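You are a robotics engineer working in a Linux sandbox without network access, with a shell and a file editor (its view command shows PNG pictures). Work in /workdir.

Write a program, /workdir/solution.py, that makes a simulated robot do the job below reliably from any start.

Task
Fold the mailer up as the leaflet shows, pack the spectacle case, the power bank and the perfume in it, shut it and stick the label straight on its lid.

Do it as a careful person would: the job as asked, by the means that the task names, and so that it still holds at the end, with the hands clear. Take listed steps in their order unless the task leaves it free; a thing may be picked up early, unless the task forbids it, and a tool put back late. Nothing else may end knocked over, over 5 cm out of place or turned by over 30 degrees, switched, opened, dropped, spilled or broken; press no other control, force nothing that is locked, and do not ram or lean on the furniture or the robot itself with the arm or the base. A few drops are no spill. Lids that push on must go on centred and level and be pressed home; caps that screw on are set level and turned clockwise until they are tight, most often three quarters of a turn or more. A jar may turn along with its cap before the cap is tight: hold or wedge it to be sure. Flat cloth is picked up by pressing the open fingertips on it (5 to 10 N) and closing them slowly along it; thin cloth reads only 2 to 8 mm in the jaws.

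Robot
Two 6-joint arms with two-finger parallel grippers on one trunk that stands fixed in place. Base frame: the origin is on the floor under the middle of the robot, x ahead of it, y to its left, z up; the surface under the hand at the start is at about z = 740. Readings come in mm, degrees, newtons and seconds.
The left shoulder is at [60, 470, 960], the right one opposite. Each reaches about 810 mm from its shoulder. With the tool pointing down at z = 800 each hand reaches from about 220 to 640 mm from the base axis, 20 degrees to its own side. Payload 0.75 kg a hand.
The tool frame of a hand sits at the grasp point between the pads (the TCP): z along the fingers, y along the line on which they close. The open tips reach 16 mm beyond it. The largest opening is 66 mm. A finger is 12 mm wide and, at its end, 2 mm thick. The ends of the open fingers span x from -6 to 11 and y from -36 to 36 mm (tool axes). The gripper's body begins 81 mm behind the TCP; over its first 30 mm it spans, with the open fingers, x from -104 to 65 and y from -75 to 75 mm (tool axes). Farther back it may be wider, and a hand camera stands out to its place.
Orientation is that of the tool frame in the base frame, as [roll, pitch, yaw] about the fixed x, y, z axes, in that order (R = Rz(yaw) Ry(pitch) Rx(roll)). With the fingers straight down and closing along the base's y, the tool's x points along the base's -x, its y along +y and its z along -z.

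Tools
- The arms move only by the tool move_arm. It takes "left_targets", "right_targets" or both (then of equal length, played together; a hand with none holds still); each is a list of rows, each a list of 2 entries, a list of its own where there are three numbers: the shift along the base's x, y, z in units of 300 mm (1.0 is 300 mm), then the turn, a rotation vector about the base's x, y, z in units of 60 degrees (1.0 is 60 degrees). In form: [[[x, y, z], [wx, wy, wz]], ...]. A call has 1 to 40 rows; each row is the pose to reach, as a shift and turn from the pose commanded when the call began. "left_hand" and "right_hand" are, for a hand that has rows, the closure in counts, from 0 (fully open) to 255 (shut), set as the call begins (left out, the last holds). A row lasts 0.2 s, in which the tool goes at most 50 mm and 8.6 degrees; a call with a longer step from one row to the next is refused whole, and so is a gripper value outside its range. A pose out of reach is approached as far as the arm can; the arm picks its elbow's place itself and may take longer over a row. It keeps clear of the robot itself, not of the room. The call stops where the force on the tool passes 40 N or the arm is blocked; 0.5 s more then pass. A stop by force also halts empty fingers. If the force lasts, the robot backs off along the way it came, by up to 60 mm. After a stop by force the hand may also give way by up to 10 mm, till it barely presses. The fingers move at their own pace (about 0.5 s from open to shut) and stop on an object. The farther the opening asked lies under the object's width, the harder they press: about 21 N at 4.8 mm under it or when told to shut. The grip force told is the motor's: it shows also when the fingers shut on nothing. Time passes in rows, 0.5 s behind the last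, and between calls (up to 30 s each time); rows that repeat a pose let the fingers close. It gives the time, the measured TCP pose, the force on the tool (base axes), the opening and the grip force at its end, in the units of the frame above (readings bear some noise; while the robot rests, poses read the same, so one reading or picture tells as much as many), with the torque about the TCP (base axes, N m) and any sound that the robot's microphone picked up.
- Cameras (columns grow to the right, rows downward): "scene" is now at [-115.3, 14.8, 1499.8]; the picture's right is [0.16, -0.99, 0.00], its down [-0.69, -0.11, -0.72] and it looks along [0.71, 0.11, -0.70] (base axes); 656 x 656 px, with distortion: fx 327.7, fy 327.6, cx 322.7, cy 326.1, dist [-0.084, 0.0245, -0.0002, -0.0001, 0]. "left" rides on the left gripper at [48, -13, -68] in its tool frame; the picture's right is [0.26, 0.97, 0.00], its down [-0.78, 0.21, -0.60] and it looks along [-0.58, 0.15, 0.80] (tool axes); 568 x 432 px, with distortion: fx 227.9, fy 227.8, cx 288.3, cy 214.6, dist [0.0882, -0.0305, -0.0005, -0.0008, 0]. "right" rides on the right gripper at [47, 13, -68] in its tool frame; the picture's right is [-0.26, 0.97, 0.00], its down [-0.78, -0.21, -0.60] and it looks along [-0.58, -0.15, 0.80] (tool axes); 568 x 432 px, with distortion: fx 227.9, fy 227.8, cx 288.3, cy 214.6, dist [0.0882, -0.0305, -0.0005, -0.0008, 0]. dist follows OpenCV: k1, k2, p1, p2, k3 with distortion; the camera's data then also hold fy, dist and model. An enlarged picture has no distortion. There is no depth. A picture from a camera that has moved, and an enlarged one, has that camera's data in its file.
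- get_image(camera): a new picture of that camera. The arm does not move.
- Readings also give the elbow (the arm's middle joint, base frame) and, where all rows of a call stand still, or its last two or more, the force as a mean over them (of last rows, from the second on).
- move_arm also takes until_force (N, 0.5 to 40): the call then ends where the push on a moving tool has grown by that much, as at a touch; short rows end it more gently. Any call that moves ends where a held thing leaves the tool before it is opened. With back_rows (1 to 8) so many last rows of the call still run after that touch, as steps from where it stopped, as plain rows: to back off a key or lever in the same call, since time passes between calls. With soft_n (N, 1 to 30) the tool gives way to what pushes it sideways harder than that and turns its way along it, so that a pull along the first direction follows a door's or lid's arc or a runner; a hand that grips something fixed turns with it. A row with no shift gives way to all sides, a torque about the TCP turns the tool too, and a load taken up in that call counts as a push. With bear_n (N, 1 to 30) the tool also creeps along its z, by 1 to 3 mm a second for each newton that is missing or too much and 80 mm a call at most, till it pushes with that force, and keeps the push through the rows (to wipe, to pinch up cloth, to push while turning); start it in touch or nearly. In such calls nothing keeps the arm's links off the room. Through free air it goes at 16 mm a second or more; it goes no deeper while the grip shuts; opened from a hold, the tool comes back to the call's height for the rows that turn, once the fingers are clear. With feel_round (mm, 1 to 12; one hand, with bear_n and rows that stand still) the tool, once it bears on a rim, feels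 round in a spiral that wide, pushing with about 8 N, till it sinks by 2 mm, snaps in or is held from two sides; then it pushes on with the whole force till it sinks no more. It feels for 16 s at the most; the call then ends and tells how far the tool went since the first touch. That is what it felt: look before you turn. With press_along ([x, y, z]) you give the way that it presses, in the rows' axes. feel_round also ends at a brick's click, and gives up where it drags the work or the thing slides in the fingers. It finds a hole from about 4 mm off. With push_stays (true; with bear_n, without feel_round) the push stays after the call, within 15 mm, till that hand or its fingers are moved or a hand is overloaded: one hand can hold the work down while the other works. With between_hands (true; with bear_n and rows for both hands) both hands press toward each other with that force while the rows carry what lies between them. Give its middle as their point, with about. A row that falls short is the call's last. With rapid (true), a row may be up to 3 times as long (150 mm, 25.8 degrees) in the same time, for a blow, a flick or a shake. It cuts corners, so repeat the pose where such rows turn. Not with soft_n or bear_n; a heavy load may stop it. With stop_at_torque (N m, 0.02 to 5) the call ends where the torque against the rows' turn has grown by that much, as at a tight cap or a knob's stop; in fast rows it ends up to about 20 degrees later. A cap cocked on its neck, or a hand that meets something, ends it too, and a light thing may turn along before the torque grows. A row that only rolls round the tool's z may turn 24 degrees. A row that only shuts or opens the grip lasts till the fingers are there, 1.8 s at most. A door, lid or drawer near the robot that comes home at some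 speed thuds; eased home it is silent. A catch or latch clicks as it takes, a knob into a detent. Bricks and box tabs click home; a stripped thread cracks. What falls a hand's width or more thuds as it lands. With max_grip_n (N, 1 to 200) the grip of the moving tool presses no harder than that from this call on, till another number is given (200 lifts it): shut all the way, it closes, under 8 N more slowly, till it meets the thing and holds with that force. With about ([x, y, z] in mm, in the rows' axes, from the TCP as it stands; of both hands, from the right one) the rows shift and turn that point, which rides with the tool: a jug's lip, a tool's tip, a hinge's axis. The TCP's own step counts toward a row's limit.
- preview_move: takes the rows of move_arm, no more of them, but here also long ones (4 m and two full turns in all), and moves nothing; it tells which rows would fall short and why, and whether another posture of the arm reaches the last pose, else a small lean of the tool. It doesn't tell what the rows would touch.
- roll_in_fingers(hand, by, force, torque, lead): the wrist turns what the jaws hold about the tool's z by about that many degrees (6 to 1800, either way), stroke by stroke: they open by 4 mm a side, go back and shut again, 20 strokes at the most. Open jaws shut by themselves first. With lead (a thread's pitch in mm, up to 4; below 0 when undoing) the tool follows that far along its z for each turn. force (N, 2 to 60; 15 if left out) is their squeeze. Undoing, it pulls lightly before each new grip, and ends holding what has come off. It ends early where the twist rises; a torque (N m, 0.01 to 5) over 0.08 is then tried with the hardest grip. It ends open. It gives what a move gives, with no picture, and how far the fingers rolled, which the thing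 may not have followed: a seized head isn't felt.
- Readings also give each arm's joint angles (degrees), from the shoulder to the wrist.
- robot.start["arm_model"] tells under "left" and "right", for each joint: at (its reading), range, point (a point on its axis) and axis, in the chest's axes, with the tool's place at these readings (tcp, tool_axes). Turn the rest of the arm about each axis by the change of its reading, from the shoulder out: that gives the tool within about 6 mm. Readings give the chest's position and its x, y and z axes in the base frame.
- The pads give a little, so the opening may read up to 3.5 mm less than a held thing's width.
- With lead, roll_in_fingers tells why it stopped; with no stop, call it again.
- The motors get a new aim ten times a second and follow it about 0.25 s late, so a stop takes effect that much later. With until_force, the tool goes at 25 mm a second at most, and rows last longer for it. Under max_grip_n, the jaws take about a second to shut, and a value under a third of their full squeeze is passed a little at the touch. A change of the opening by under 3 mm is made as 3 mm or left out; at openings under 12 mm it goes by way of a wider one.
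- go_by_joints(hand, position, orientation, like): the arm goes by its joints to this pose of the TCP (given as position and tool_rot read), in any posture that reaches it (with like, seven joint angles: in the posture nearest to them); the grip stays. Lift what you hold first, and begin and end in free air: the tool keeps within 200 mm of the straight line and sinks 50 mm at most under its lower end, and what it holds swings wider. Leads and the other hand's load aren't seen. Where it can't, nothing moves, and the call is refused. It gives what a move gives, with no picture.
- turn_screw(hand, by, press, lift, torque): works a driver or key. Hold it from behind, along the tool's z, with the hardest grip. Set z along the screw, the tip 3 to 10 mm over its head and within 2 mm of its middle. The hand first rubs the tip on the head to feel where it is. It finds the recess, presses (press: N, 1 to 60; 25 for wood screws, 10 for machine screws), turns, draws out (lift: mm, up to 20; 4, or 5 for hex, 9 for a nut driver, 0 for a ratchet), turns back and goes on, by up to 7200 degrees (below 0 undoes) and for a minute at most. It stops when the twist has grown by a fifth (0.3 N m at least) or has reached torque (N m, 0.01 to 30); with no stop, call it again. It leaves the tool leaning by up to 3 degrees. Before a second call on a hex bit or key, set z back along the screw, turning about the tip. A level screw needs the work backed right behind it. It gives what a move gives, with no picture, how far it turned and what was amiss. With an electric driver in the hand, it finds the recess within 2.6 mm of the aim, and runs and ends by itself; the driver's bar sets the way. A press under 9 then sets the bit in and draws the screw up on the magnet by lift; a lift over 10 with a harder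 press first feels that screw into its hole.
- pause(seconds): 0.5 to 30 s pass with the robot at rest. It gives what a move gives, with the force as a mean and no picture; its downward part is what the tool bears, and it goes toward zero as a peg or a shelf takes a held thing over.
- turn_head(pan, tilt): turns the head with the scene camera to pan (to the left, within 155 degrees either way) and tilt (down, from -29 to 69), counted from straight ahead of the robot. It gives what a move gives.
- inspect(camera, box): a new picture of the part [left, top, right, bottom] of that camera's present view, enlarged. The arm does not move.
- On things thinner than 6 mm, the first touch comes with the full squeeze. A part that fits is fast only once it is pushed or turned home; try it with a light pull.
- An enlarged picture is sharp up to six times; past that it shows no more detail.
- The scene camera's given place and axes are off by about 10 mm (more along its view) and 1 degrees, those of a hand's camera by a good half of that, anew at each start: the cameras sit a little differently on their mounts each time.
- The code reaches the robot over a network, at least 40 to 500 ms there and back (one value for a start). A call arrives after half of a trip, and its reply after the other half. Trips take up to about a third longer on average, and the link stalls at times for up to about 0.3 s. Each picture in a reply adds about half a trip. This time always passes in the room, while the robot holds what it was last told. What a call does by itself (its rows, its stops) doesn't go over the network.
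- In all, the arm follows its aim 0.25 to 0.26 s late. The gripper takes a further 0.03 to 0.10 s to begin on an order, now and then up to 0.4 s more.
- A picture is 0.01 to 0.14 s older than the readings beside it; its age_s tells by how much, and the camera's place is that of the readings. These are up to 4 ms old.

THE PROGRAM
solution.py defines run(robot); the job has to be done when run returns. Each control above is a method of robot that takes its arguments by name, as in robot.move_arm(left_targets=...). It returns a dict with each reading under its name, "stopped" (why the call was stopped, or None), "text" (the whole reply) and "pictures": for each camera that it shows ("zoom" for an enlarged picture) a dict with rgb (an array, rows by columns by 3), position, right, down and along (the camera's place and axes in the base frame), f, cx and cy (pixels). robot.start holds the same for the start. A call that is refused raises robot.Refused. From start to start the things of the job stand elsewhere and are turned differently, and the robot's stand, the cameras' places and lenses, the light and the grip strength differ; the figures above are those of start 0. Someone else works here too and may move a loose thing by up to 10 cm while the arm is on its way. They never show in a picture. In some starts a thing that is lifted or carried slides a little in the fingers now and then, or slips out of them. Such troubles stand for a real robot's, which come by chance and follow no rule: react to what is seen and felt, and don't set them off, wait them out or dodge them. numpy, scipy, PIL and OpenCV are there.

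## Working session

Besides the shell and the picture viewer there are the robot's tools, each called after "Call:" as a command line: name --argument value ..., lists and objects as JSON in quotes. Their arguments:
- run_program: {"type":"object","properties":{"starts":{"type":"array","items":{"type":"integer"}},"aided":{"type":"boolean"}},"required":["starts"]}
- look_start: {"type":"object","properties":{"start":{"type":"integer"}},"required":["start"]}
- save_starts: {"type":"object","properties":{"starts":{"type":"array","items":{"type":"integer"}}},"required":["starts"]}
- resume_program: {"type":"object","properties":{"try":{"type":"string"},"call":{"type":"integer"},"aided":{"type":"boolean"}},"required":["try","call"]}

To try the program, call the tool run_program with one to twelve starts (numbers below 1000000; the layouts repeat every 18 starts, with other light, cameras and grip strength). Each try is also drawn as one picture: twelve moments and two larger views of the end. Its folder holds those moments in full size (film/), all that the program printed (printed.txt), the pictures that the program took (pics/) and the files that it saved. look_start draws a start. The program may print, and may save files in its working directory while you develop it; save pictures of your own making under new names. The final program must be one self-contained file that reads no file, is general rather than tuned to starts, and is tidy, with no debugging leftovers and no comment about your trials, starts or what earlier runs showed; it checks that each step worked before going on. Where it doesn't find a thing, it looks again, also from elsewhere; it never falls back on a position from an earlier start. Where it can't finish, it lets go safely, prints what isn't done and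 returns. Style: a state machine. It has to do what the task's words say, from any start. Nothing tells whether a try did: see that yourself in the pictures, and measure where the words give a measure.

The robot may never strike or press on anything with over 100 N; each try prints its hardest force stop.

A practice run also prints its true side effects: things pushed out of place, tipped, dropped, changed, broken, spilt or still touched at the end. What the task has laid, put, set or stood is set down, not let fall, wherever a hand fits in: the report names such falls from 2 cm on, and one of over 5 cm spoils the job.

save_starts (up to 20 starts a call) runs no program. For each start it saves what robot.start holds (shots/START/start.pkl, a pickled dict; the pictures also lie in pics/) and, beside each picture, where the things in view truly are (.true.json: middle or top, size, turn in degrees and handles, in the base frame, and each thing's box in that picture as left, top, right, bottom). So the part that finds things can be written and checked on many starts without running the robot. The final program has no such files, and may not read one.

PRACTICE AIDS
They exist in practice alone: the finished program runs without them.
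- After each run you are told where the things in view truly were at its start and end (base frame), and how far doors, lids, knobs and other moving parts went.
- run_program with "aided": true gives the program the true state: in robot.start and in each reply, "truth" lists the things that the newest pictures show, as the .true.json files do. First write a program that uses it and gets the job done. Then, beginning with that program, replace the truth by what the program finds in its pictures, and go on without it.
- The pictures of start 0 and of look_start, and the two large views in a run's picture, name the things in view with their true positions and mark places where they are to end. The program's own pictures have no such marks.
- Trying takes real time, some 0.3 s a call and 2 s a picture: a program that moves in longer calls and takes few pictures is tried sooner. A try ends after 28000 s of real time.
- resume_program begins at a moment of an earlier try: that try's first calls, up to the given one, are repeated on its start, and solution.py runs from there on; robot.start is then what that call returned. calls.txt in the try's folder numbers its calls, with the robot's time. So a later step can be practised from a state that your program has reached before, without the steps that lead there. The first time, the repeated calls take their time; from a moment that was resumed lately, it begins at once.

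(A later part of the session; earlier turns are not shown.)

```bash
cd /workdir/dev; cat core.py hand.py model.py
```

```text
"""Folds the mailer, packs it, shuts it and labels it."""
import re
from collections import namedtuple
from itertools import product, takewhile

import cv2
import numpy as np
from scipy.ndimage import map_coordinates
from scipy.optimize import least_squares
from scipy.spatial.transform import Rotation

HANDS = ("left", "right")
SIDE = {"left": 1, "right": -1}
OTHER = {"left": "right", "right": "left"}
TABLE = 740.0
UP = np.array([0.0, 0.0, 1.0])
DOWN = np.diag([-1.0, 1.0, -1.0])
OPEN, SHUT = 66.0, 0.0


class Trouble(Exception):
    """A step did not work."""


class Halt(Trouble):
    """A move was stopped or fell short."""


# ---------------------------------------------------------------- geometry

def vec(*values):
    return np.array(values, float)


def unit(v):
    v = np.asarray(v, float)
    return v / np.linalg.norm(v)


def rot(v):
    """Rotation matrix of a rotation vector in degrees."""
    return cv2.Rodrigues(np.radians(np.asarray(v, float)))[0]


def rotvec(R):
    return np.degrees(Rotation.from_matrix(R).as_rotvec())


def Rx(a):
    c, s = np.cos(np.radians(a)), np.sin(np.radians(a))
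    return np.array([[1, 0, 0], [0, c, -s], [0, s, c]])


def Ry(a):
    c, s = np.cos(np.radians(a)), np.sin(np.radians(a))
    return np.array([[c, 0, s], [0, 1, 0], [-s, 0, c]])


def Rz(a):
    c, s = np.cos(np.radians(a)), np.sin(np.radians(a))
    return np.array([[c, -s, 0], [s, c, 0], [0, 0, 1]])


def wrap(a, period=360.0):
    return (a + period / 2) % period - period / 2


def leaning(heading, lean, roll=0.0):
    """Tool axes with the fingers leaning from straight down toward a heading; at roll 0 the jaws are level."""
    return Rz(heading) @ Ry(-lean) @ DOWN @ Rz(roll)


def axes(along, closing):
    """Tool axes from the way that the fingers point and the way of the tool's y."""
    z = unit(along)
    y = unit(closing - z * (closing @ z))
    return np.column_stack([np.cross(y, z), y, z])


# ---------------------------------------------------------------- arms

UPPER_ARM, FOREARM, HAND_LENGTH = vec(59.55, 0, 300), 300.0, 199.75
JOINT_RANGE = np.array([[-175, 175], [-104, 70], [2, 178], [-175, 175], [-105, 126], [-175, 175]], float)
JOINT_LAG = vec(0.1, 0.7, 0.4, 0.2, 0.2, 0.22)       # degrees by which a moving joint trails its command
JOINT_GIVE = vec(0.8, 0.215, 0.27, 0.5, 0.27, 1.0)   # degrees by which it gives for each N m
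TIP = vec(0, 0, 16)
Row = namedtuple("Row", "aim q way push command")


def shoulder(hand):
    return vec(60, 470 * SIDE[hand], 960)


def links(hand, q):
    """Elbow, wrist, TCP and tool axes of the ideal arm."""
    s = -SIDE[hand]
    upper = Rz(s * q[0]) @ Ry(q[1])
    fore = upper @ Ry(q[2])
    tool = fore @ Rz(s * q[3]) @ Ry(q[4]) @ Rz(s * q[5])
    elbow = shoulder(hand) + upper @ UPPER_ARM
    wrist = elbow + fore[:, 2] * FOREARM
    return elbow, wrist, wrist + tool[:, 2] * HAND_LENGTH, tool


def solve_joints(hand, p, R, like=None):
    """Joint angles of the ideal arm for a TCP pose, or None where it is too far."""
    s = -SIDE[hand]
    w = p - R[:, 2] * HAND_LENGTH - shoulder(hand)
    out, far, upper = np.hypot(w[0], w[1]), np.linalg.norm(w), np.linalg.norm(UPPER_ARM)
    if not 60 < far < upper + FOREARM:
        return None
    lift = np.arctan2(out, w[2]) - np.arccos((upper ** 2 + far ** 2 - FOREARM ** 2) / (2 * upper * far))
    fore = np.degrees(np.arctan2(out - upper * np.sin(lift), w[2] - upper * np.cos(lift)))
    turn = np.degrees(np.arctan2(w[1], w[0]))
    pitch = np.degrees(lift - np.arctan2(UPPER_ARM[0], UPPER_ARM[2]))
    M = (Rz(turn) @ Ry(fore)).T @ R
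    a, b, c = np.degrees([np.arctan2(M[1, 2], M[0, 2]), np.arccos(np.clip(M[2, 2], -1, 1)),
                          np.arctan2(M[2, 1], -M[2, 0])])
    both = [wrap(vec(s * turn, pitch, fore - pitch, s * (a + flip), b * (1 - flip / 90), s * (c + flip)))
            for flip in (0, 180)]
    return both[0] if like is None else min(both, key=lambda q: np.abs(q - like).sum())


def joint_loads(hand, q, push):
    """Torques (N m) about the joints from the arm's weight, and those that make the fingertips exert a force."""
    elbow, wrist, p, R = links(hand, q)
    s, root = -SIDE[hand], shoulder(hand)
    base = Rz(s * q[0])
    axis = np.array([s * UP, base[:, 1], base[:, 1], s * unit(wrist - elbow),
                     (base @ Ry(q[1] + q[2]) @ Rz(s * q[3]))[:, 1], s * R[:, 2]])
    origin = np.array([root, root, elbow, wrist, wrist, wrist])
    masses = ((0.8, root + 0.7 * (elbow - root), 2), (0.75, elbow + 0.55 * (wrist - elbow), 3),
              (0.75, wrist + R @ vec(-8, 0, 95), 6))
    weight = sum(-9.81e-3 * kg * np.cross(axis, at - origin)[:, 2] * (np.arange(6) < joints) for kg, at, joints in masses)
    return weight, np.cross(axis, p + R @ TIP - origin) @ push / 1000


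class Arm:
    """One arm's readings, its commanded pose and the errors that lie between its readings and the truth."""

    def __init__(self, hand):
        self.hand = hand
        self.errors = np.zeros(17)      # joint zeros (6), shoulder shift (3) and tilt (2), camera shift (3) and turn (3)
        self.way = np.zeros(6)          # the way that each joint went last, -1 to 1
        self.sag = vec(0, 0.17, 0.17, 0.7, 0.6, 0)      # degrees by which a joint sinks for each N m of weight
        self.trim = np.zeros(3)
        self.push = np.zeros(3)         # the force that the fingertips are told to exert
        self.opening = OPEN
        self.read = self.q = self.force = self.gap = self.commanded = self.aim = self.aim_q = None

    def take(self, reply):
        R = Rotation.from_euler("xyz", reply[self.hand + "_tool_rot"], degrees=True).as_matrix()
        self.read = np.array(reply[self.hand + "_position"], float), R
        told = np.delete(np.array(reply[self.hand + "_joint angles"], float), 2)
        exact = solve_joints(self.hand, *self.read, like=told)
        self.q = exact if exact is not None and np.abs(exact - told).max() < 0.4 else told
        self.force = np.array(reply[self.hand + "_force"], float)
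        self.gap = reply[self.hand + "_finger_gap"]

    def pose(self, q=None, errors=None):
        """The true TCP pose at these readings."""
        e = self.errors if errors is None else errors
        p, R = links(self.hand, (self.q if q is None else q) + e[:6])[2:]
        tilt, root = rot([e[9], e[10], 0]), shoulder(self.hand)
        return root + e[6:9] + tilt @ (p - root), tilt @ R

    def point(self, offset=TIP):
        p, R = self.pose()
        return p + R @ offset

    def readings_for(self, p, R, like=None):
        """The joint readings at which the TCP truly has this pose, or None."""
        e, root = self.errors, shoulder(self.hand)
        tilt = rot([e[9], e[10], 0])
        q = solve_joints(self.hand, root + tilt.T @ (p - e[6:9] - root), tilt.T @ R, like)
        return None if q is None else q - e[:6]

    def command_for(self, q, way, push):
        """The pose to command so that the joints come to these readings."""
        weight, load = joint_loads(self.hand, q, push)
        return links(self.hand, q + way * JOINT_LAG - weight * self.sag + load * JOINT_GIVE)[2:]

    def row(self):
        return Row(self.aim, self.aim_q, self.way, self.push, self.commanded)

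    def row_after(self, last, aim, push):
        q = self.readings_for(aim[0] + self.trim, aim[1], last.q)
        if q is None or np.abs(q - last.q).max() > 60 or (np.abs(q - JOINT_RANGE.mean(1)) > np.ptp(JOINT_RANGE, axis=1) / 2 - 2).any():
            raise Trouble(f"the {self.hand} hand does not reach")
        strain = joint_loads(self.hand, q, push - last.push)[1] * JOINT_GIVE
        way = np.clip(last.way + (q - last.q + strain) / 0.25, -1, 1)
        return Row(aim, q, way, push, self.command_for(q, way, push))

    def start_over(self):
        """Aims at where the tool is, as the robot does after a stop."""
        self.commanded, self.aim, self.aim_q = self.read, self.pose(), self.q
        self.way, self.trim, self.push = np.zeros(6), np.zeros(3), np.zeros(3)

    def learn_sag(self):
        """After a move through free air, learns from where the shoulder and the elbow came to rest."""
        weight = joint_loads(self.hand, self.q, np.zeros(3))[0]
        for joint in (1, 2):
            if abs(self.way[joint]) == 1 and weight[joint] > 2:
                self.sag[joint] += 0.3 * np.clip((self.q - self.aim_q)[joint] / weight[joint], -0.2, 0.2)

    def room(self, p, R):
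        """How many degrees the joints keep from their ends and from a straight wrist or elbow."""
        q = self.readings_for(p, R)
        if q is None:
            return -99.0
        return min((q - JOINT_RANGE[:, 0]).min(), (JOINT_RANGE[:, 1] - q).min(), q[4] - 8, q[2] - 18)


def span(a, b, step, turn):
    """How many steps of these sizes lie between two poses."""
    return max(np.linalg.norm(b[0] - a[0]) / step, np.linalg.norm(rotvec(b[1] @ a[1].T)) / turn)


def between(a, b, t, pivot=np.zeros(3)):
    """A pose between two, with a point of the tool on a straight line."""
    return pose_at((a[0] + a[1] @ pivot) * (1 - t) + (b[0] + b[1] @ pivot) * t, rot(rotvec(b[1] @ a[1].T) * t) @ a[1], pivot)


def pose_at(point, R, offset=TIP):
    """The TCP pose that puts a point of the tool at a place."""
    return np.asarray(point, float) - R @ offset, R


class Rig:
    """The robot, moved in true poses."""

    def __init__(self, robot):
        self.robot = robot
        self.arms = {hand: Arm(hand) for hand in HANDS}
        self.scene_error = np.zeros(6)
        self.scene = None
        self.clicks = 0
        self.reply = self.take(robot.start)

    def take(self, reply):
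        for arm in self.arms.values():
            arm.take(reply)
        self.clicks += sum(line.count("click") for line in reply["text"].splitlines() if line.startswith("heard"))
        self.reply = reply
        return reply

    def jump(self, hand, pose):
        """Goes to a pose through free air by the joints, after which the commanded pose is known."""
        arm = self.arms[hand]
        q = arm.readings_for(*pose)
        p, R = arm.command_for(q, np.zeros(6), np.zeros(3))
        angles = Rotation.from_matrix(R).as_euler("xyz", degrees=True)
        self.take(self.robot.go_by_joints(hand=hand, position=p.tolist(), orientation=angles.tolist(),
                                          like=np.insert(q, 2, 0).tolist()))
        arm.commanded, arm.aim, arm.aim_q = (p, R), pose, q
        arm.trim, arm.push, arm.way = np.zeros(3), np.zeros(3), np.zeros(6)

    @staticmethod
    def cut(last, row):
        """A row as so many that none is too long for the robot."""
        parts = int(max(span(last[hand].command, row[hand].command, 48, 8.3) for hand in row)) + 1
        return [{hand: row[hand]._replace(command=between(last[hand].command, row[hand].command, n / parts)) for hand in row}
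                for n in range(1, parts + 1)]

    def rows_for(self, paths, pushes, step, turn, pivot):
        """Cuts the paths into rows; a row gives for each hand the aim, its readings, way and push, and the command."""
        rows = [{hand: self.arms[hand].row() for hand in paths}]
        for k in range(max(len(path) for path in paths.values())):
            start = rows[-1]
            goals = {hand: path[min(k, len(path) - 1)] for hand, path in paths.items()}
            push = {hand: pushes[hand][min(k, len(pushes[hand]) - 1)] for hand in paths}
            count = int(np.ceil(max(max(span(start[hand].aim, goal, step, turn), 1,
                                        np.linalg.norm(push[hand] - start[hand].push) / 3)
                                    for hand, goal in goals.items())))
            for t in np.arange(1, count + 1) / count:
                last = rows[-1]
                rows += self.cut(last, {hand: self.arms[hand].row_after(last[hand], between(start[hand].aim, goal, t, pivot),
                                                                        start[hand].push * (1 - t) + push[hand] * t)
                                        for hand, goal in goals.items()})
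        return rows[1:]

    def move(self, paths, step=40.0, turn=7.0, rest=0, grip=None, push=None, pivot=TIP, **options):
        """Moves hands along lists of true poses; push gives the force that a hand is to exert, or one for each pose."""
        pushes = {hand: np.atleast_2d((push or {}).get(hand, np.zeros(3))) for hand in paths}
        rows = self.rows_for(paths, pushes, step, turn, pivot)
        for hand, gap in (grip or {}).items():
            self.arms[hand].opening = gap
        self.play(rows + rows[-1:] * rest, **options)

    def play(self, rows, carrying=False, **options):
        """Sends rows to the robot. Card that springs out of the fingers ends a call; unless a thing is being carried,
        the rows then go on."""
        while rows:
            count = sum(1 for _ in takewhile(lambda row: all(span(self.arms[hand].commanded, row[hand].command, 1e4, 160) < 1
                                                             for hand in row), rows[:40]))
            call, done, rows = dict(options), rows[:count], rows[count:]
            for hand in done[0]:
                p0, R0 = self.arms[hand].commanded
                call[hand + "_targets"] = [[((p - p0) / 300).tolist(), (rotvec(R @ R0.T) / 60).tolist()]
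                                           for p, R in (row[hand].command for row in done)]
                call[hand + "_hand"] = round(255 * (1 - self.arms[hand].opening / OPEN))
            reply = self.take(self.robot.move_arm(**call))
            for hand, row in done[-1].items():
                arm = self.arms[hand]
                arm.aim, arm.aim_q, arm.way, arm.push, arm.commanded = row
            stop = reply["stopped"] or ("a hand fell short of its way" if "out of reach" in reply["text"] else None)
            if stop and "left the tool" in stop and not carrying:
                rows = self.resumed(done[min(count, int(re.search(r"\d+", stop)[0])) - 1:] + rows)
            elif stop:
                for arm in self.arms.values():
                    arm.start_over()
                raise Halt(stop)

    def resumed(self, rows):
        """The rows that lead both hands from where a stop left them back to these rows."""
        rows = [{hand: row.get(hand, arm.row()) for hand, arm in self.arms.items()} for row in rows]
        for arm in self.arms.values():
            arm.commanded = arm.read
        return self.cut({hand: arm.row() for hand, arm in self.arms.items()}, rows[0]) + rows

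    def by_joints(self, hand, pose):
        """Poses on the way to a pose on which all joints turn evenly."""
        arm = self.arms[hand]
        q = arm.readings_for(*pose)
        if q is None:
            raise Trouble(f"the {hand} hand does not reach")
        count = int(np.abs(q - arm.aim_q).max() / 12) + 1
        return [arm.pose(arm.aim_q + (q - arm.aim_q) * t) for t in np.arange(1, count + 1) / count]

    def go(self, hand, *poses, **options):
        for name in ("grip", "push"):
            if name in options:
                options[name] = {hand: options[name]}
        self.move({hand: list(poses)}, **options)

    def shift(self, hand, by, **options):
        p, R = self.arms[hand].aim
        self.go(hand, (p + by, R), **options)

    def grip(self, hand, opening, rest=2, **options):
        self.go(hand, self.arms[hand].aim, grip=opening, rest=rest, **options)

    def miss(self, hand, offset=TIP):
        """By how much a point of the tool falls short of its aim."""
        arm = self.arms[hand]
        return arm.aim[0] + arm.aim[1] @ offset - arm.point(offset)

    def settle(self, hand, offset=TIP, within=0.8, tries=3):
        """Trims the command in free air till the point is at its aim."""
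        arm = self.arms[hand]
        for _ in range(tries):
            miss = self.miss(hand, offset)
            if np.linalg.norm(miss) < within:
                break
            arm.trim = np.clip(arm.trim + 0.6 * miss, -6, 6)
            self.go(hand, arm.aim, rest=1)

    def look(self, camera, at=None, half=None):
        """A picture of a camera; with a point and a half width, an enlarged one of what lies round that point."""
        if at is None:
            view = View(self.robot.get_image(camera=camera)["pictures"][camera])
        else:
            middle = self.scene.project(at)
            size = half * self.scene.focal[0] / ((at - self.scene.pose[0]) @ self.scene.pose[1][:, 2])
            box = np.clip(np.r_[middle - size, middle + size], 0, self.scene.rgb.shape[0]).astype(int)
            view = View(self.robot.inspect(camera=camera, box=box.tolist())["pictures"]["zoom"])
        if camera == "scene":
            view.pose = moved(view.told, self.scene_error)
            if at is None:
                self.scene = view
        else:
            arm = self.arms[camera]
            p, R = arm.read
            view.hand, view.q, view.gap = camera, arm.q, arm.gap
            view.mount = R.T @ (view.told[0] - p), R.T @ view.told[1]
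            view.pose = hand_camera(arm, view.q, view.mount)
        return view


# ---------------------------------------------------------------- a hand at the mailer

FINGER = vec(0, 34, 16)     # the tip of the open gripper's working finger


class Hand:
    """A hand at work on the mailer. It is told everything in the mailer's axes, as if it were the left hand."""

    def __init__(self, job, name):
        self.job, self.name, self.rig, self.arm = job, name, job.rig, job.rig.arms[name]
        self.mirror = MIRROR[name]

    def pose(self, point, R, offset=TIP):
        m, box = self.mirror, self.job.box
        return pose_at(box.at(m * point), box.R @ (m[:, None] * R * m), m * offset)

    def where(self, offset=TIP):
        return self.mirror * self.job.box.local(self.arm.point(self.mirror * offset))

    def go(self, *stops, offset=TIP, push=(0, 0, 0), braced=0.0, grip=None, **options):
        """Leads a point of the tool through stops, each a place and the tool's axes. With braced, the other hand
        pushes back with that share of the level push."""
        paths = {self.name: [self.pose(*stop, offset) for stop in stops]}
        pushes = {self.name: self.job.box.way(self.mirror * np.atleast_2d(push))}
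        if braced:
            other = self.rig.arms[OTHER[self.name]]
            paths[other.hand] = [other.aim]
            pushes[other.hand] = pushes[self.name] * vec(-braced, -braced, 0) + UP * other.push[2]
        self.rig.move(paths, pivot=self.mirror * offset, push=pushes, grip=None if grip is None else {self.name: grip},
                      **options)

    def travel(self, *stops, offset=TIP, **options):
        """Goes by the joints to the first stop and straight on through the others."""
        poses = [self.pose(*stop, offset) for stop in stops]
        self.rig.go(self.name, *self.rig.by_joints(self.name, poses[0]), *poses[1:], **options)

    def settle(self, offset=TIP):
        self.rig.settle(self.name, self.mirror * offset)

    def rise(self, height, **options):
        self.arm.trim = np.zeros(3)
        self.rig.shift(self.name, UP * max(0.0, TABLE + height - self.arm.aim[0][2]), **options)

    def hold(self, x, y, R, z=CARD + 1, force=12.0, grip=SHUT):
        """Presses the fingertips on the card."""
        self.travel(((x, y, z + 80), R), ((x, y, z + 7), R), grip=grip)
        self.go(((x, y, z), R), step=4)
        self.go(((x, y, z), R), push=(0, 0, -force))

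    def let_go(self, height=90.0):
        self.rig.shift(self.name, UP * 6, step=6)
        self.rise(height)


# ---------------------------------------------------------------- the mailer's panels

# Each panel of the left half: its parent, the flat way from its crease outward, the crease's distance that way, and its
# flat outline. Panels whose outline begins on the middle line span both halves.
PANELS = {
    "base": (None, (0, 0), 0, [(-59, 0), (-59, 98), (59, 98), (59, 0)]),
    "front": ("base", (-1, 0), 59, [(-121.5, 0), (-121.5, 95), (-59, 95), (-59, 0)]),
    "back": ("base", (1, 0), 59, [(59, 0), (59, 95), (122, 95), (122, 0)]),
    "lid": ("back", (1, 0), 122, [(122, 0), (122, 86.5), (238.5, 86.5), (238.5, 0)]),
    "tuck": ("lid", (1, 0), 238.5, [(238.5, 0), (238.5, 82), (274, 82), (288, 76), (295, 61), (295, 0)]),
    "front ear": ("front", (0, 1), 95, [(-119.6, 95), (-118, 124), (-104, 148), (-66.5, 148), (-62.3, 144), (-62.3, 95)]),
    "back ear": ("back", (0, 1), 95, [(62.3, 95), (62.3, 144), (66.5, 148), (104, 148), (118, 124), (119.6, 95)]),
    "outer": ("base", (0, 1), 98, [(-60.3, 98), (-60.3, 161), (60.3, 161), (60.3, 98)]),
    "top": ("outer", (0, 1), 161, [(-56, 161), (-56, 168), (56, 168), (56, 161)]),
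    "inner": ("top", (0, 1), 168, [(-56, 168), (-53, 226), (53, 226), (56, 168)]),
    "wing": ("lid", (0, 1), 86.5, [(126, 86.5), (128, 99), (137, 112.7), (161, 132), (174.5, 140), (211.5, 140), (231, 87.5)]),
}
MIRROR = {"left": vec(1, 1, 1), "right": vec(1, -1, 1)}


def folded(panel, angles, points):
    """Where flat points (x, y, z) of a panel of the left half lie with the creases at these angles."""
    points = np.asarray(points, float)
    while panel != "base":
        parent, (x, y), distance, _ = PANELS[panel]
        crease = vec(x * distance, y * distance, CARD / 2)
        points = crease + (points - crease) @ rot(vec(y, -x, 0) * angles.get(panel, 0.0)).T
        panel = parent
    return points
```

```bash
cd /workdir/dev; cat fold.py
```

```text
# ---------------------------------------------------------------- folding

def curve(table):
    """The function that joins the points of a table by straight lines."""
    return lambda x: np.interp(x, list(table), list(table.values()))


def arc(start, end, step=8.0):
    return np.linspace(start, end, int(abs(end - start) / step) + 2)


set_after = curve({8: 0, 20: 6, 56: 24, 104: 54, 166: 90})      # the angle that a crease keeps after a fold


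class Crease:
    """A point on a crease, with the way out along the unfolded panel, that panel's inner normal and the crease's length."""

    def __init__(self, origin, out, length, up=UP):
        self.origin, self.out, self.length, self.up = vec(*origin), vec(*out), length, vec(*up)

    def turn(self, angle):
        return rot(np.cross(self.out, self.up) * angle)

    def point(self, angle, radius, behind=0.0):
        """A point of the folded panel, or this far behind its middle plane."""
        return self.origin + self.turn(angle) @ (self.out * radius - self.up * behind)

    def carry(self, angle, point):
        return self.origin + self.turn(angle) @ (point - self.origin)

    def polar(self, point):
        """The angle and the radius at which a point lies."""
        out, up = (point - self.origin) @ self.out, (point - self.origin) @ self.up
        return vec(np.degrees(np.arctan2(up, out)), np.hypot(out, up))

    def force(self, angle, radius, inward=0.0):
        """The force that folds the panel on, together with one toward the crease."""
        return self.turn(angle) @ (self.up * self.length * (0.5 + angle / 140) / radius - self.out * inward)

    def fork(self, lean, side=1):
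        """Tool axes for an open gripper whose working finger is the outer one; its tip leans toward the crease."""
        return self.turn(-lean) @ axes(-self.up, self.out * side)


def back(y):
    return Crease((59, y, CARD / 2), (1, 0, 0), 190)


def front(y):
    return Crease((-59, y, CARD / 2), (-1, 0, 0), 190)


def flank(x):
    return Crease((x, 98, CARD / 2), (0, 1, 0), 120)


INNER = FINGER * [1, -1, 1]     # the tip of the other finger
PAD = vec(0, 0, 6)


class Folder(Setup):
    """Folds the blank up."""

    def __init__(self, robot):
        super().__init__(robot)
        self.left, self.right = self.hands = [Hand(self, name) for name in HANDS]

    def drag(self, goal):
        """Slides the mailer to a place with a hand on each side flap."""
        rig, start = self.rig, self.box
        R, spot = leaning(-60, 12), vec(40, 140, CARD + 2)

        def both(point, force=0.0, **options):
            rig.move({hand.name: [hand.pose(point, R)] for hand in self.hands},
                     push=dict.fromkeys(HANDS, -force * UP), **options)

        rig.move({hand.name: rig.by_joints(hand.name, hand.pose(spot + vec(0, 30, 90), R)) for hand in self.hands},
                 grip=dict.fromkeys(HANDS, SHUT))
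        both(spot + UP * 6)
        both(spot, 6, step=4)
        by = vec(*(goal.origin - start.origin)[:2], goal.angle - start.angle)
        paths = {name: [] for name in HANDS}
        for share in np.linspace(0.25, 1, 4):
            self.box = start.changed(by * [share, min(1, 2 * share), share])
            for hand in self.hands:
                paths[hand.name].append(hand.pose(spot, R))
        rig.move(paths, step=10, push={name: -7 * UP + 5 * unit(paths[name][-1][0] - self.arms[name].aim[0])
                                       for name in HANDS})
        both(spot, 4)
        both(spot + UP * 6, step=6)
        both(spot + vec(0, 50, 100))

    def clear(self, *hands):
        """Takes hands out of the scene camera's way."""
        self.rig.move({hand.name: self.rig.by_joints(hand.name, pose_at(vec(self.box.origin[0] - 20, SIDE[hand.name] * 300, 900),
                                                                        Rz(SIDE[hand.name] * -90) @ Ry(-20) @ DOWN @ Rz(SIDE[hand.name] * -90)))
                       for hand in hands or self.hands})

    def pry(self, hand, crease, radius, pinch, height, slant=0.0, side=1):
        """Raises a flat panel by pressing a fingertip against its edge, whose normal is turned by slant. Gives the
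        height to which the edge came along."""
        normal, finger = Rz(slant) @ crease.out, FINGER * [1, side, 1]

        def stop(t, out=1.0, up=0.0):
            point = crease.point(t, radius) + crease.turn(t) @ normal * out
            return point + UP * (level - CARD / 2 + up), Rz(slant) @ crease.fork(15 - 0.2 * t, side)

        def outside():
            point = hand.where(finger) + UP * (CARD / 2 - level)
            t = crease.polar(point)[0]
            return (point - crease.point(t, radius)) @ crease.turn(t) @ normal

        level, log = 0.5, []
        hand.travel(stop(0, 7, 70), stop(0, 7, 8), offset=finger, grip=OPEN)
        hand.settle(finger)
        hand.go(stop(0, 7), offset=finger, push=-4 * UP, step=4)
        level, edge = hand.where(finger)[2], outside()
        log.append((level, edge))
        for force in (4, 7, 10, 13):
            hand.go(stop(0, 0), offset=finger, push=-force * normal - (3 + force / 6) * UP, step=3, braced=0.75)
            edge, before = outside(), edge
            log.append((hand.where(finger)[2], edge))
            if force > 4 and edge < 3.5 and before - edge < 0.8:
                break
        level, reached = min(level, hand.where(finger)[2]), 0.0
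        for lift in (0, 2, 5, 10, *range(15, height + 30, 6)):
            t = np.degrees(np.arcsin(min(lift, reached + 10) / radius))
            lifting = (crease.force(t, radius) + UP * (1.5 + 0.5 * max(0, lift - reached - 10))) * min(1, lift / 6)
            hand.go(stop(t, edge), offset=finger, step=9, braced=0.85, push=lifting - crease.turn(t) @ normal * pinch)
            log.append((hand.where(finger)[2], outside()))
            if outside() < edge - 10:
                break
            reached = hand.where(finger)[2] - level
            if reached > height:
                break
        say('   pry', ' '.join(f'{z:.1f}/{o:.1f}' for z, o in log))
        self.mark('pried', hand, finger)
        hand.go(stop(t, 3), stop(t * 0.6, 14), offset=finger, step=12, braced=0.7)
        return reached

    def sweep(self, hand, crease, end, radius, tool, side=1, inward=4.0, run_up=12.0):
        """Slips a fingertip under a panel that has been pried up, and folds the panel on. The fingertip's radius and
        the tool's axes go by the angle."""
        finger, level = FINGER * [1, side, 1], 0.0

        def stop(t, out=0.0, up=0.0):
            point = crease.point(t, radius(t) + out, min(3, t / 5))
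            return (*point[:2], max(point[2], level) + up), tool(t)

        hand.travel(stop(0, run_up, 20), stop(0, run_up, 6), offset=finger, grip=OPEN)
        hand.go(stop(0, run_up, -1), offset=finger, push=-4 * UP, step=4)
        level = hand.where(finger)[2] + 2.4
        hand.go(stop(0, run_up), offset=finger)
        hand.settle(finger)
        say('   level', level - 2.4, hand.where(finger))
        level += 0.8
        hand.go(stop(0), offset=finger, step=8, push=UP)
        self.mark('under', hand, finger)
        hand.go(*map(stop, arc(0, end)), offset=finger, step=radius(end) / 7, rest=1, braced=0.7,
                push=[crease.force(t, radius(t), np.interp(t, (25, 50), (inward, 0))) for t in arc(0, end)])
        self.mark('swept', hand, finger)
        return stop

    # The back wall

    def lift_lid(self):
        self.right.hold(100, 55, leaning(-70, 40, 165), force=20)
        self.pry(self.left, Crease((122, 110, CARD / 2), (1, 0, 0), 173), 100.6, 10, 60, 20, side=-1)
        self.right.let_go(40)
        self.mark('lid', self.left, INNER)

    def raise_back_wall(self):
        hand, crease = self.left, back(102)
        turn, pitch, lean = curve({15: 20, 50: 0}), curve({35: 40, 110: 10}), curve({5: 8, 45: 37})
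        self.right.hold(-30, -5, leaning(-82, 40, 165), force=16)
        stop = self.sweep(hand, crease, 120, curve({0: 146, 32: 133, 75: 103}),
                          lambda t: Rz(turn(t)) @ Ry(pitch(t)) @ leaning(-90, lean(t), 180), -1, 0, 24)
        hand.go(*map(stop, arc(120, 40, 14)[1:]), offset=INNER, step=30, braced=0.7)
        self.rig.shift(hand.name, self.box.way(15, 70, 5))
        self.right.let_go()
        self.mark('back', hand, bw=45)

    # The front wall

    def wall_grip(self):
        """The stop at which a hand pinches the upright front wall."""
        return front(43).point(90, 22), leaning(-90, 24, 180)

    def raise_front_wall(self):
        hand, crease = self.left, front(22)
        R = crease.turn(-20) @ leaning(-90, 15)
        self.right.hold(40, 50, leaning(-96, 31, -135), force=20)
        self.pry(hand, front(-25), 62.5, 12, 30, side=-1)
        stop = self.sweep(hand, crease, 140, curve({0: 57, 30: 52, 64: 48, 140: 48, 170: 52}), lambda t: R, -1)
        for t, force in ((152, 12), (160, 17), (163, 20), (165, 23), (166, 26)):
            hand.go(stop(t), offset=INNER, step=5, push=-force * UP, rest=1)
            self.mark('pressed', hand, INNER)
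            if np.linalg.norm(hand.arm.force) > 31:
                break
        hand.go(*map(stop, arc(160, 75, 16)), offset=INNER, step=14, braced=0.7)
        self.mark('released', hand, INNER, fw=90)
        hand.rise(130)
        self.right.let_go(130)

    def pinch(self, hand):
        self.rig.grip(hand.name, SHUT)
        hand.go(self.wall_grip(), push=-14 * UP)

    def take_front_wall(self, hand):
        point, R = self.wall_grip()
        hand.travel((point - R[:, 2] * 70, R), (point, R), grip=30)
        hand.settle()
        self.pinch(hand)

    def leave_front_wall(self, hand):
        point, R = self.wall_grip()
        hand.go((point, R))
        hand.go((point, R), grip=24, rest=1)
        hand.go((point + vec(0, 10, 60), R), (point + vec(0, 40, 130), R))

    # The ears

    def fold_front_ear(self, hand):
        """Leads the ear round with the inner finger and squeezes it against the wall."""
        crease, R = Crease((-59, 95, 30), (0, 1, 0), 57, up=(1, 0, 0)), leaning(-90, 24)
        start = crease.point(-65, 42)
        hand.travel((start + UP * 70, R), (start, R), offset=FINGER, grip=OPEN)
        hand.go(*[(crease.point(t, 37), R) for t in arc(-60, 140, 16)], offset=FINGER, step=12)
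        self.mark('led', hand, FINGER)
        hand.go(((-55, 64, 30), R), grip=15, rest=2, step=8)
        self.mark('squeezed', hand)
        hand.go(*[(crease.point(t, 37), R) for t in arc(140, 60, 20)], (crease.point(60, 37) + UP * 70, R), offset=FINGER,
                grip=OPEN, step=16)
        self.mark('ear', hand, **{hand.name[0] + 'fe': 90})

    def fold_back_ear(self, hand, rest):
        """Sweeps the ear up and over with the outer finger, following the wall as it gives."""
        wall, radius = curve({0: rest, 40: rest + 5, 90: rest, 170: rest - 8}), curve({0: 47, 40: 42, 90: 36, 170: 38})

        def crease(t):
            return Crease(back(95).point(wall(t), 26), (0, 1, 0), 57, up=back(0).turn(wall(t)) @ UP)

        def stop(t, by=(0, 0, 0)):
            return crease(t).point(t, radius(t), 4) + by, Ry(-14) @ flank(0).fork(curve({0: 22, 90: 10, 170: 18})(t))

        hand.travel(stop(0, (0, 20, 80)), stop(0, (0, 20, -2)), offset=FINGER, grip=OPEN)
        hand.go(stop(0, (0, 0, -2)), offset=FINGER, step=10)
        self.mark('under', hand, FINGER)
        hand.go(*map(stop, arc(0, 162, 12)), offset=FINGER, step=9, rest=1, push=[crease(t).force(t, 40) for t in arc(0, 162, 12)])
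        self.mark('over', hand, FINGER)
        hand.go(*map(stop, arc(162, 70, 20)), stop(70, (0, 10, 70)), offset=FINGER, step=16)
        self.mark('ear', hand, **{hand.name[0] + 'be': 90})

    # The side walls

    def carry(self, hand, stop, goal, force=14.0):
        """Slides the mailer to a place by the hand that pinches it."""
        hand.go(stop, push=-2 * UP)
        self.box = goal
        hand.go(stop, step=18, turn=5, push=-2 * UP)
        hand.go(stop, push=-force * UP)

    def raise_side(self, hand, lift, set_down, pitch):
        """Gets the outer finger under the lifted side flap and curls the flap up and over."""
        def stop(y, z, lean=34):
            return (-10, y, z), Ry(-np.interp(y, (120, 200), (pitch, 0))) @ flank(0).fork(lean)

        lift()
        hand.travel(stop(243, 70, 28), stop(240, 4), offset=FINGER, grip=OPEN)
        hand.settle(FINGER)
        hand.go(stop(222, 4), stop(214, 11), offset=FINGER, step=7)
        self.mark('under', hand, FINGER)
        set_down()
        self.mark('down', hand, FINGER)
        way = [(200, 36), (182, 64), (152, 90), (118, 102), (85, 99), (66, 86), (58, 66)]
        push = [(0, -1.5, 1), (0, -1.5, 1), (0, -1.5, 0), (0, -2, 0), (0, -2, -1), (0, -1.5, -2), (0, 0, -3)]
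        hand.go(*[stop(*point) for point in way], offset=FINGER, step=11, push=push, braced=0.7)
        self.mark('curled', hand, FINGER)
        hand.go(*[stop(*point) for point in way[-2:1:-1]], stop(165, 150), offset=FINGER, step=22, braced=0.7)
        self.mark('side', hand, FINGER)

    def ear_grip(self, wall):
        return back(95).point(wall, 10, -36), Ry(-np.interp(wall, (30, 86), (-18, 27))) @ flank(0).fork(0, -1)

    def take_back_ear(self, hand, rest):
        point, R = self.ear_grip(rest)
        hand.travel((point - R[:, 2] * 90, R), (point, R), offset=PAD, grip=30)
        hand.settle(PAD)
        self.rig.grip(hand.name, SHUT)
        self.mark('pinched', hand, PAD)

    def draw_back_wall(self, hand, start, end):
        """Draws the back wall up by its ear; once it is upright, the fingertips press on the base."""
        forward, down = curve({0: 1, 15: 2, 50: 0}), curve({35: 3, 55: 8, 80: 9, 86: 18})
        hand.go(*map(self.ear_grip, arc(start, end)), offset=PAD, step=6,
                push=[(-forward(t - start), 0, -down(t)) for t in arc(start, end)])
        self.mark('drawn', hand, PAD)

    def leave_back_ear(self, hand):
        point, R = self.ear_grip(86)
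        hand.go((point + UP * 3, R), offset=PAD)
        hand.go((point + UP * 3, R), offset=PAD, grip=24, rest=1)
        hand.go((point - R[:, 2] * 70, R), (point - R[:, 2] * 90 + vec(0, 50, 30), R), offset=PAD)

    def roll_grip(self, lean=0, pitch=22):
        return (-8, 94.5, 25), Ry(-pitch) @ flank(0).fork(lean)

    def roll_side(self, hand, raise_wall):
        """Rolls the inner wall over with the far finger while the near one backs the outer wall, and squeezes."""
        def stop(y, z, lean):
            return (-10, y, z), Ry(-22) @ flank(0).fork(lean)

        hand.travel(stop(172, 150, 36), stop(170, 92, 36), offset=INNER, grip=OPEN)
        hand.go(stop(135, 97, 38), stop(112, 101, 40), offset=INNER, step=11, push=(0, -1.5, 0), braced=0.7)
        self.mark('r112', hand, INNER)
        raise_wall()
        for point, push in zip([stop(80, 97, 42), stop(62, 84, 42)], [(0, -2, -1), (0, -1.5, -2)]):
            hand.go(point, offset=INNER, step=11, push=push, braced=0.7)
            self.mark('r60', hand, INNER)
        for near, far in (((100, 43), (54, 64)), ((100, 35), (58, 45)), ((100, 28), (69, 30)), ((100, 22), (82, 21))):
            across = vec(*near) - far
            hand.go(stop(*(vec(*near) + far) / 2, np.degrees(np.arctan2(-across[1], across[0]))),
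                    grip=np.linalg.norm(across), step=10, push=-3 * UP, braced=0.7)
            self.mark('roll', hand)
        hand.go(self.roll_grip(), grip=SHUT, rest=3)
        self.mark('squeezed', hand)

    def leave_roll(self, hand):
        point, R = self.roll_grip()
        hand.go((point, R))
        hand.go((point, R), grip=30, rest=1)
        hand.go((point - R[:, 2] * 65, R), (point - R[:, 2] * 80 + vec(0, 50, 10), R))

    def latch(self, hand):
        """Rocks the pinched roll: leaning out lifts the tabs over the base, leaning in sinks them into their slots."""
        heard = self.rig.clicks
        for lean in (8, 0, -9, 11, 0, -12):
            hand.go(self.roll_grip(lean), rest=2, turn=3)
            self.mark(f'lean{lean}', hand)
            if self.rig.clicks >= heard + 2:
                break
        hand.go(self.roll_grip(), turn=3)
```

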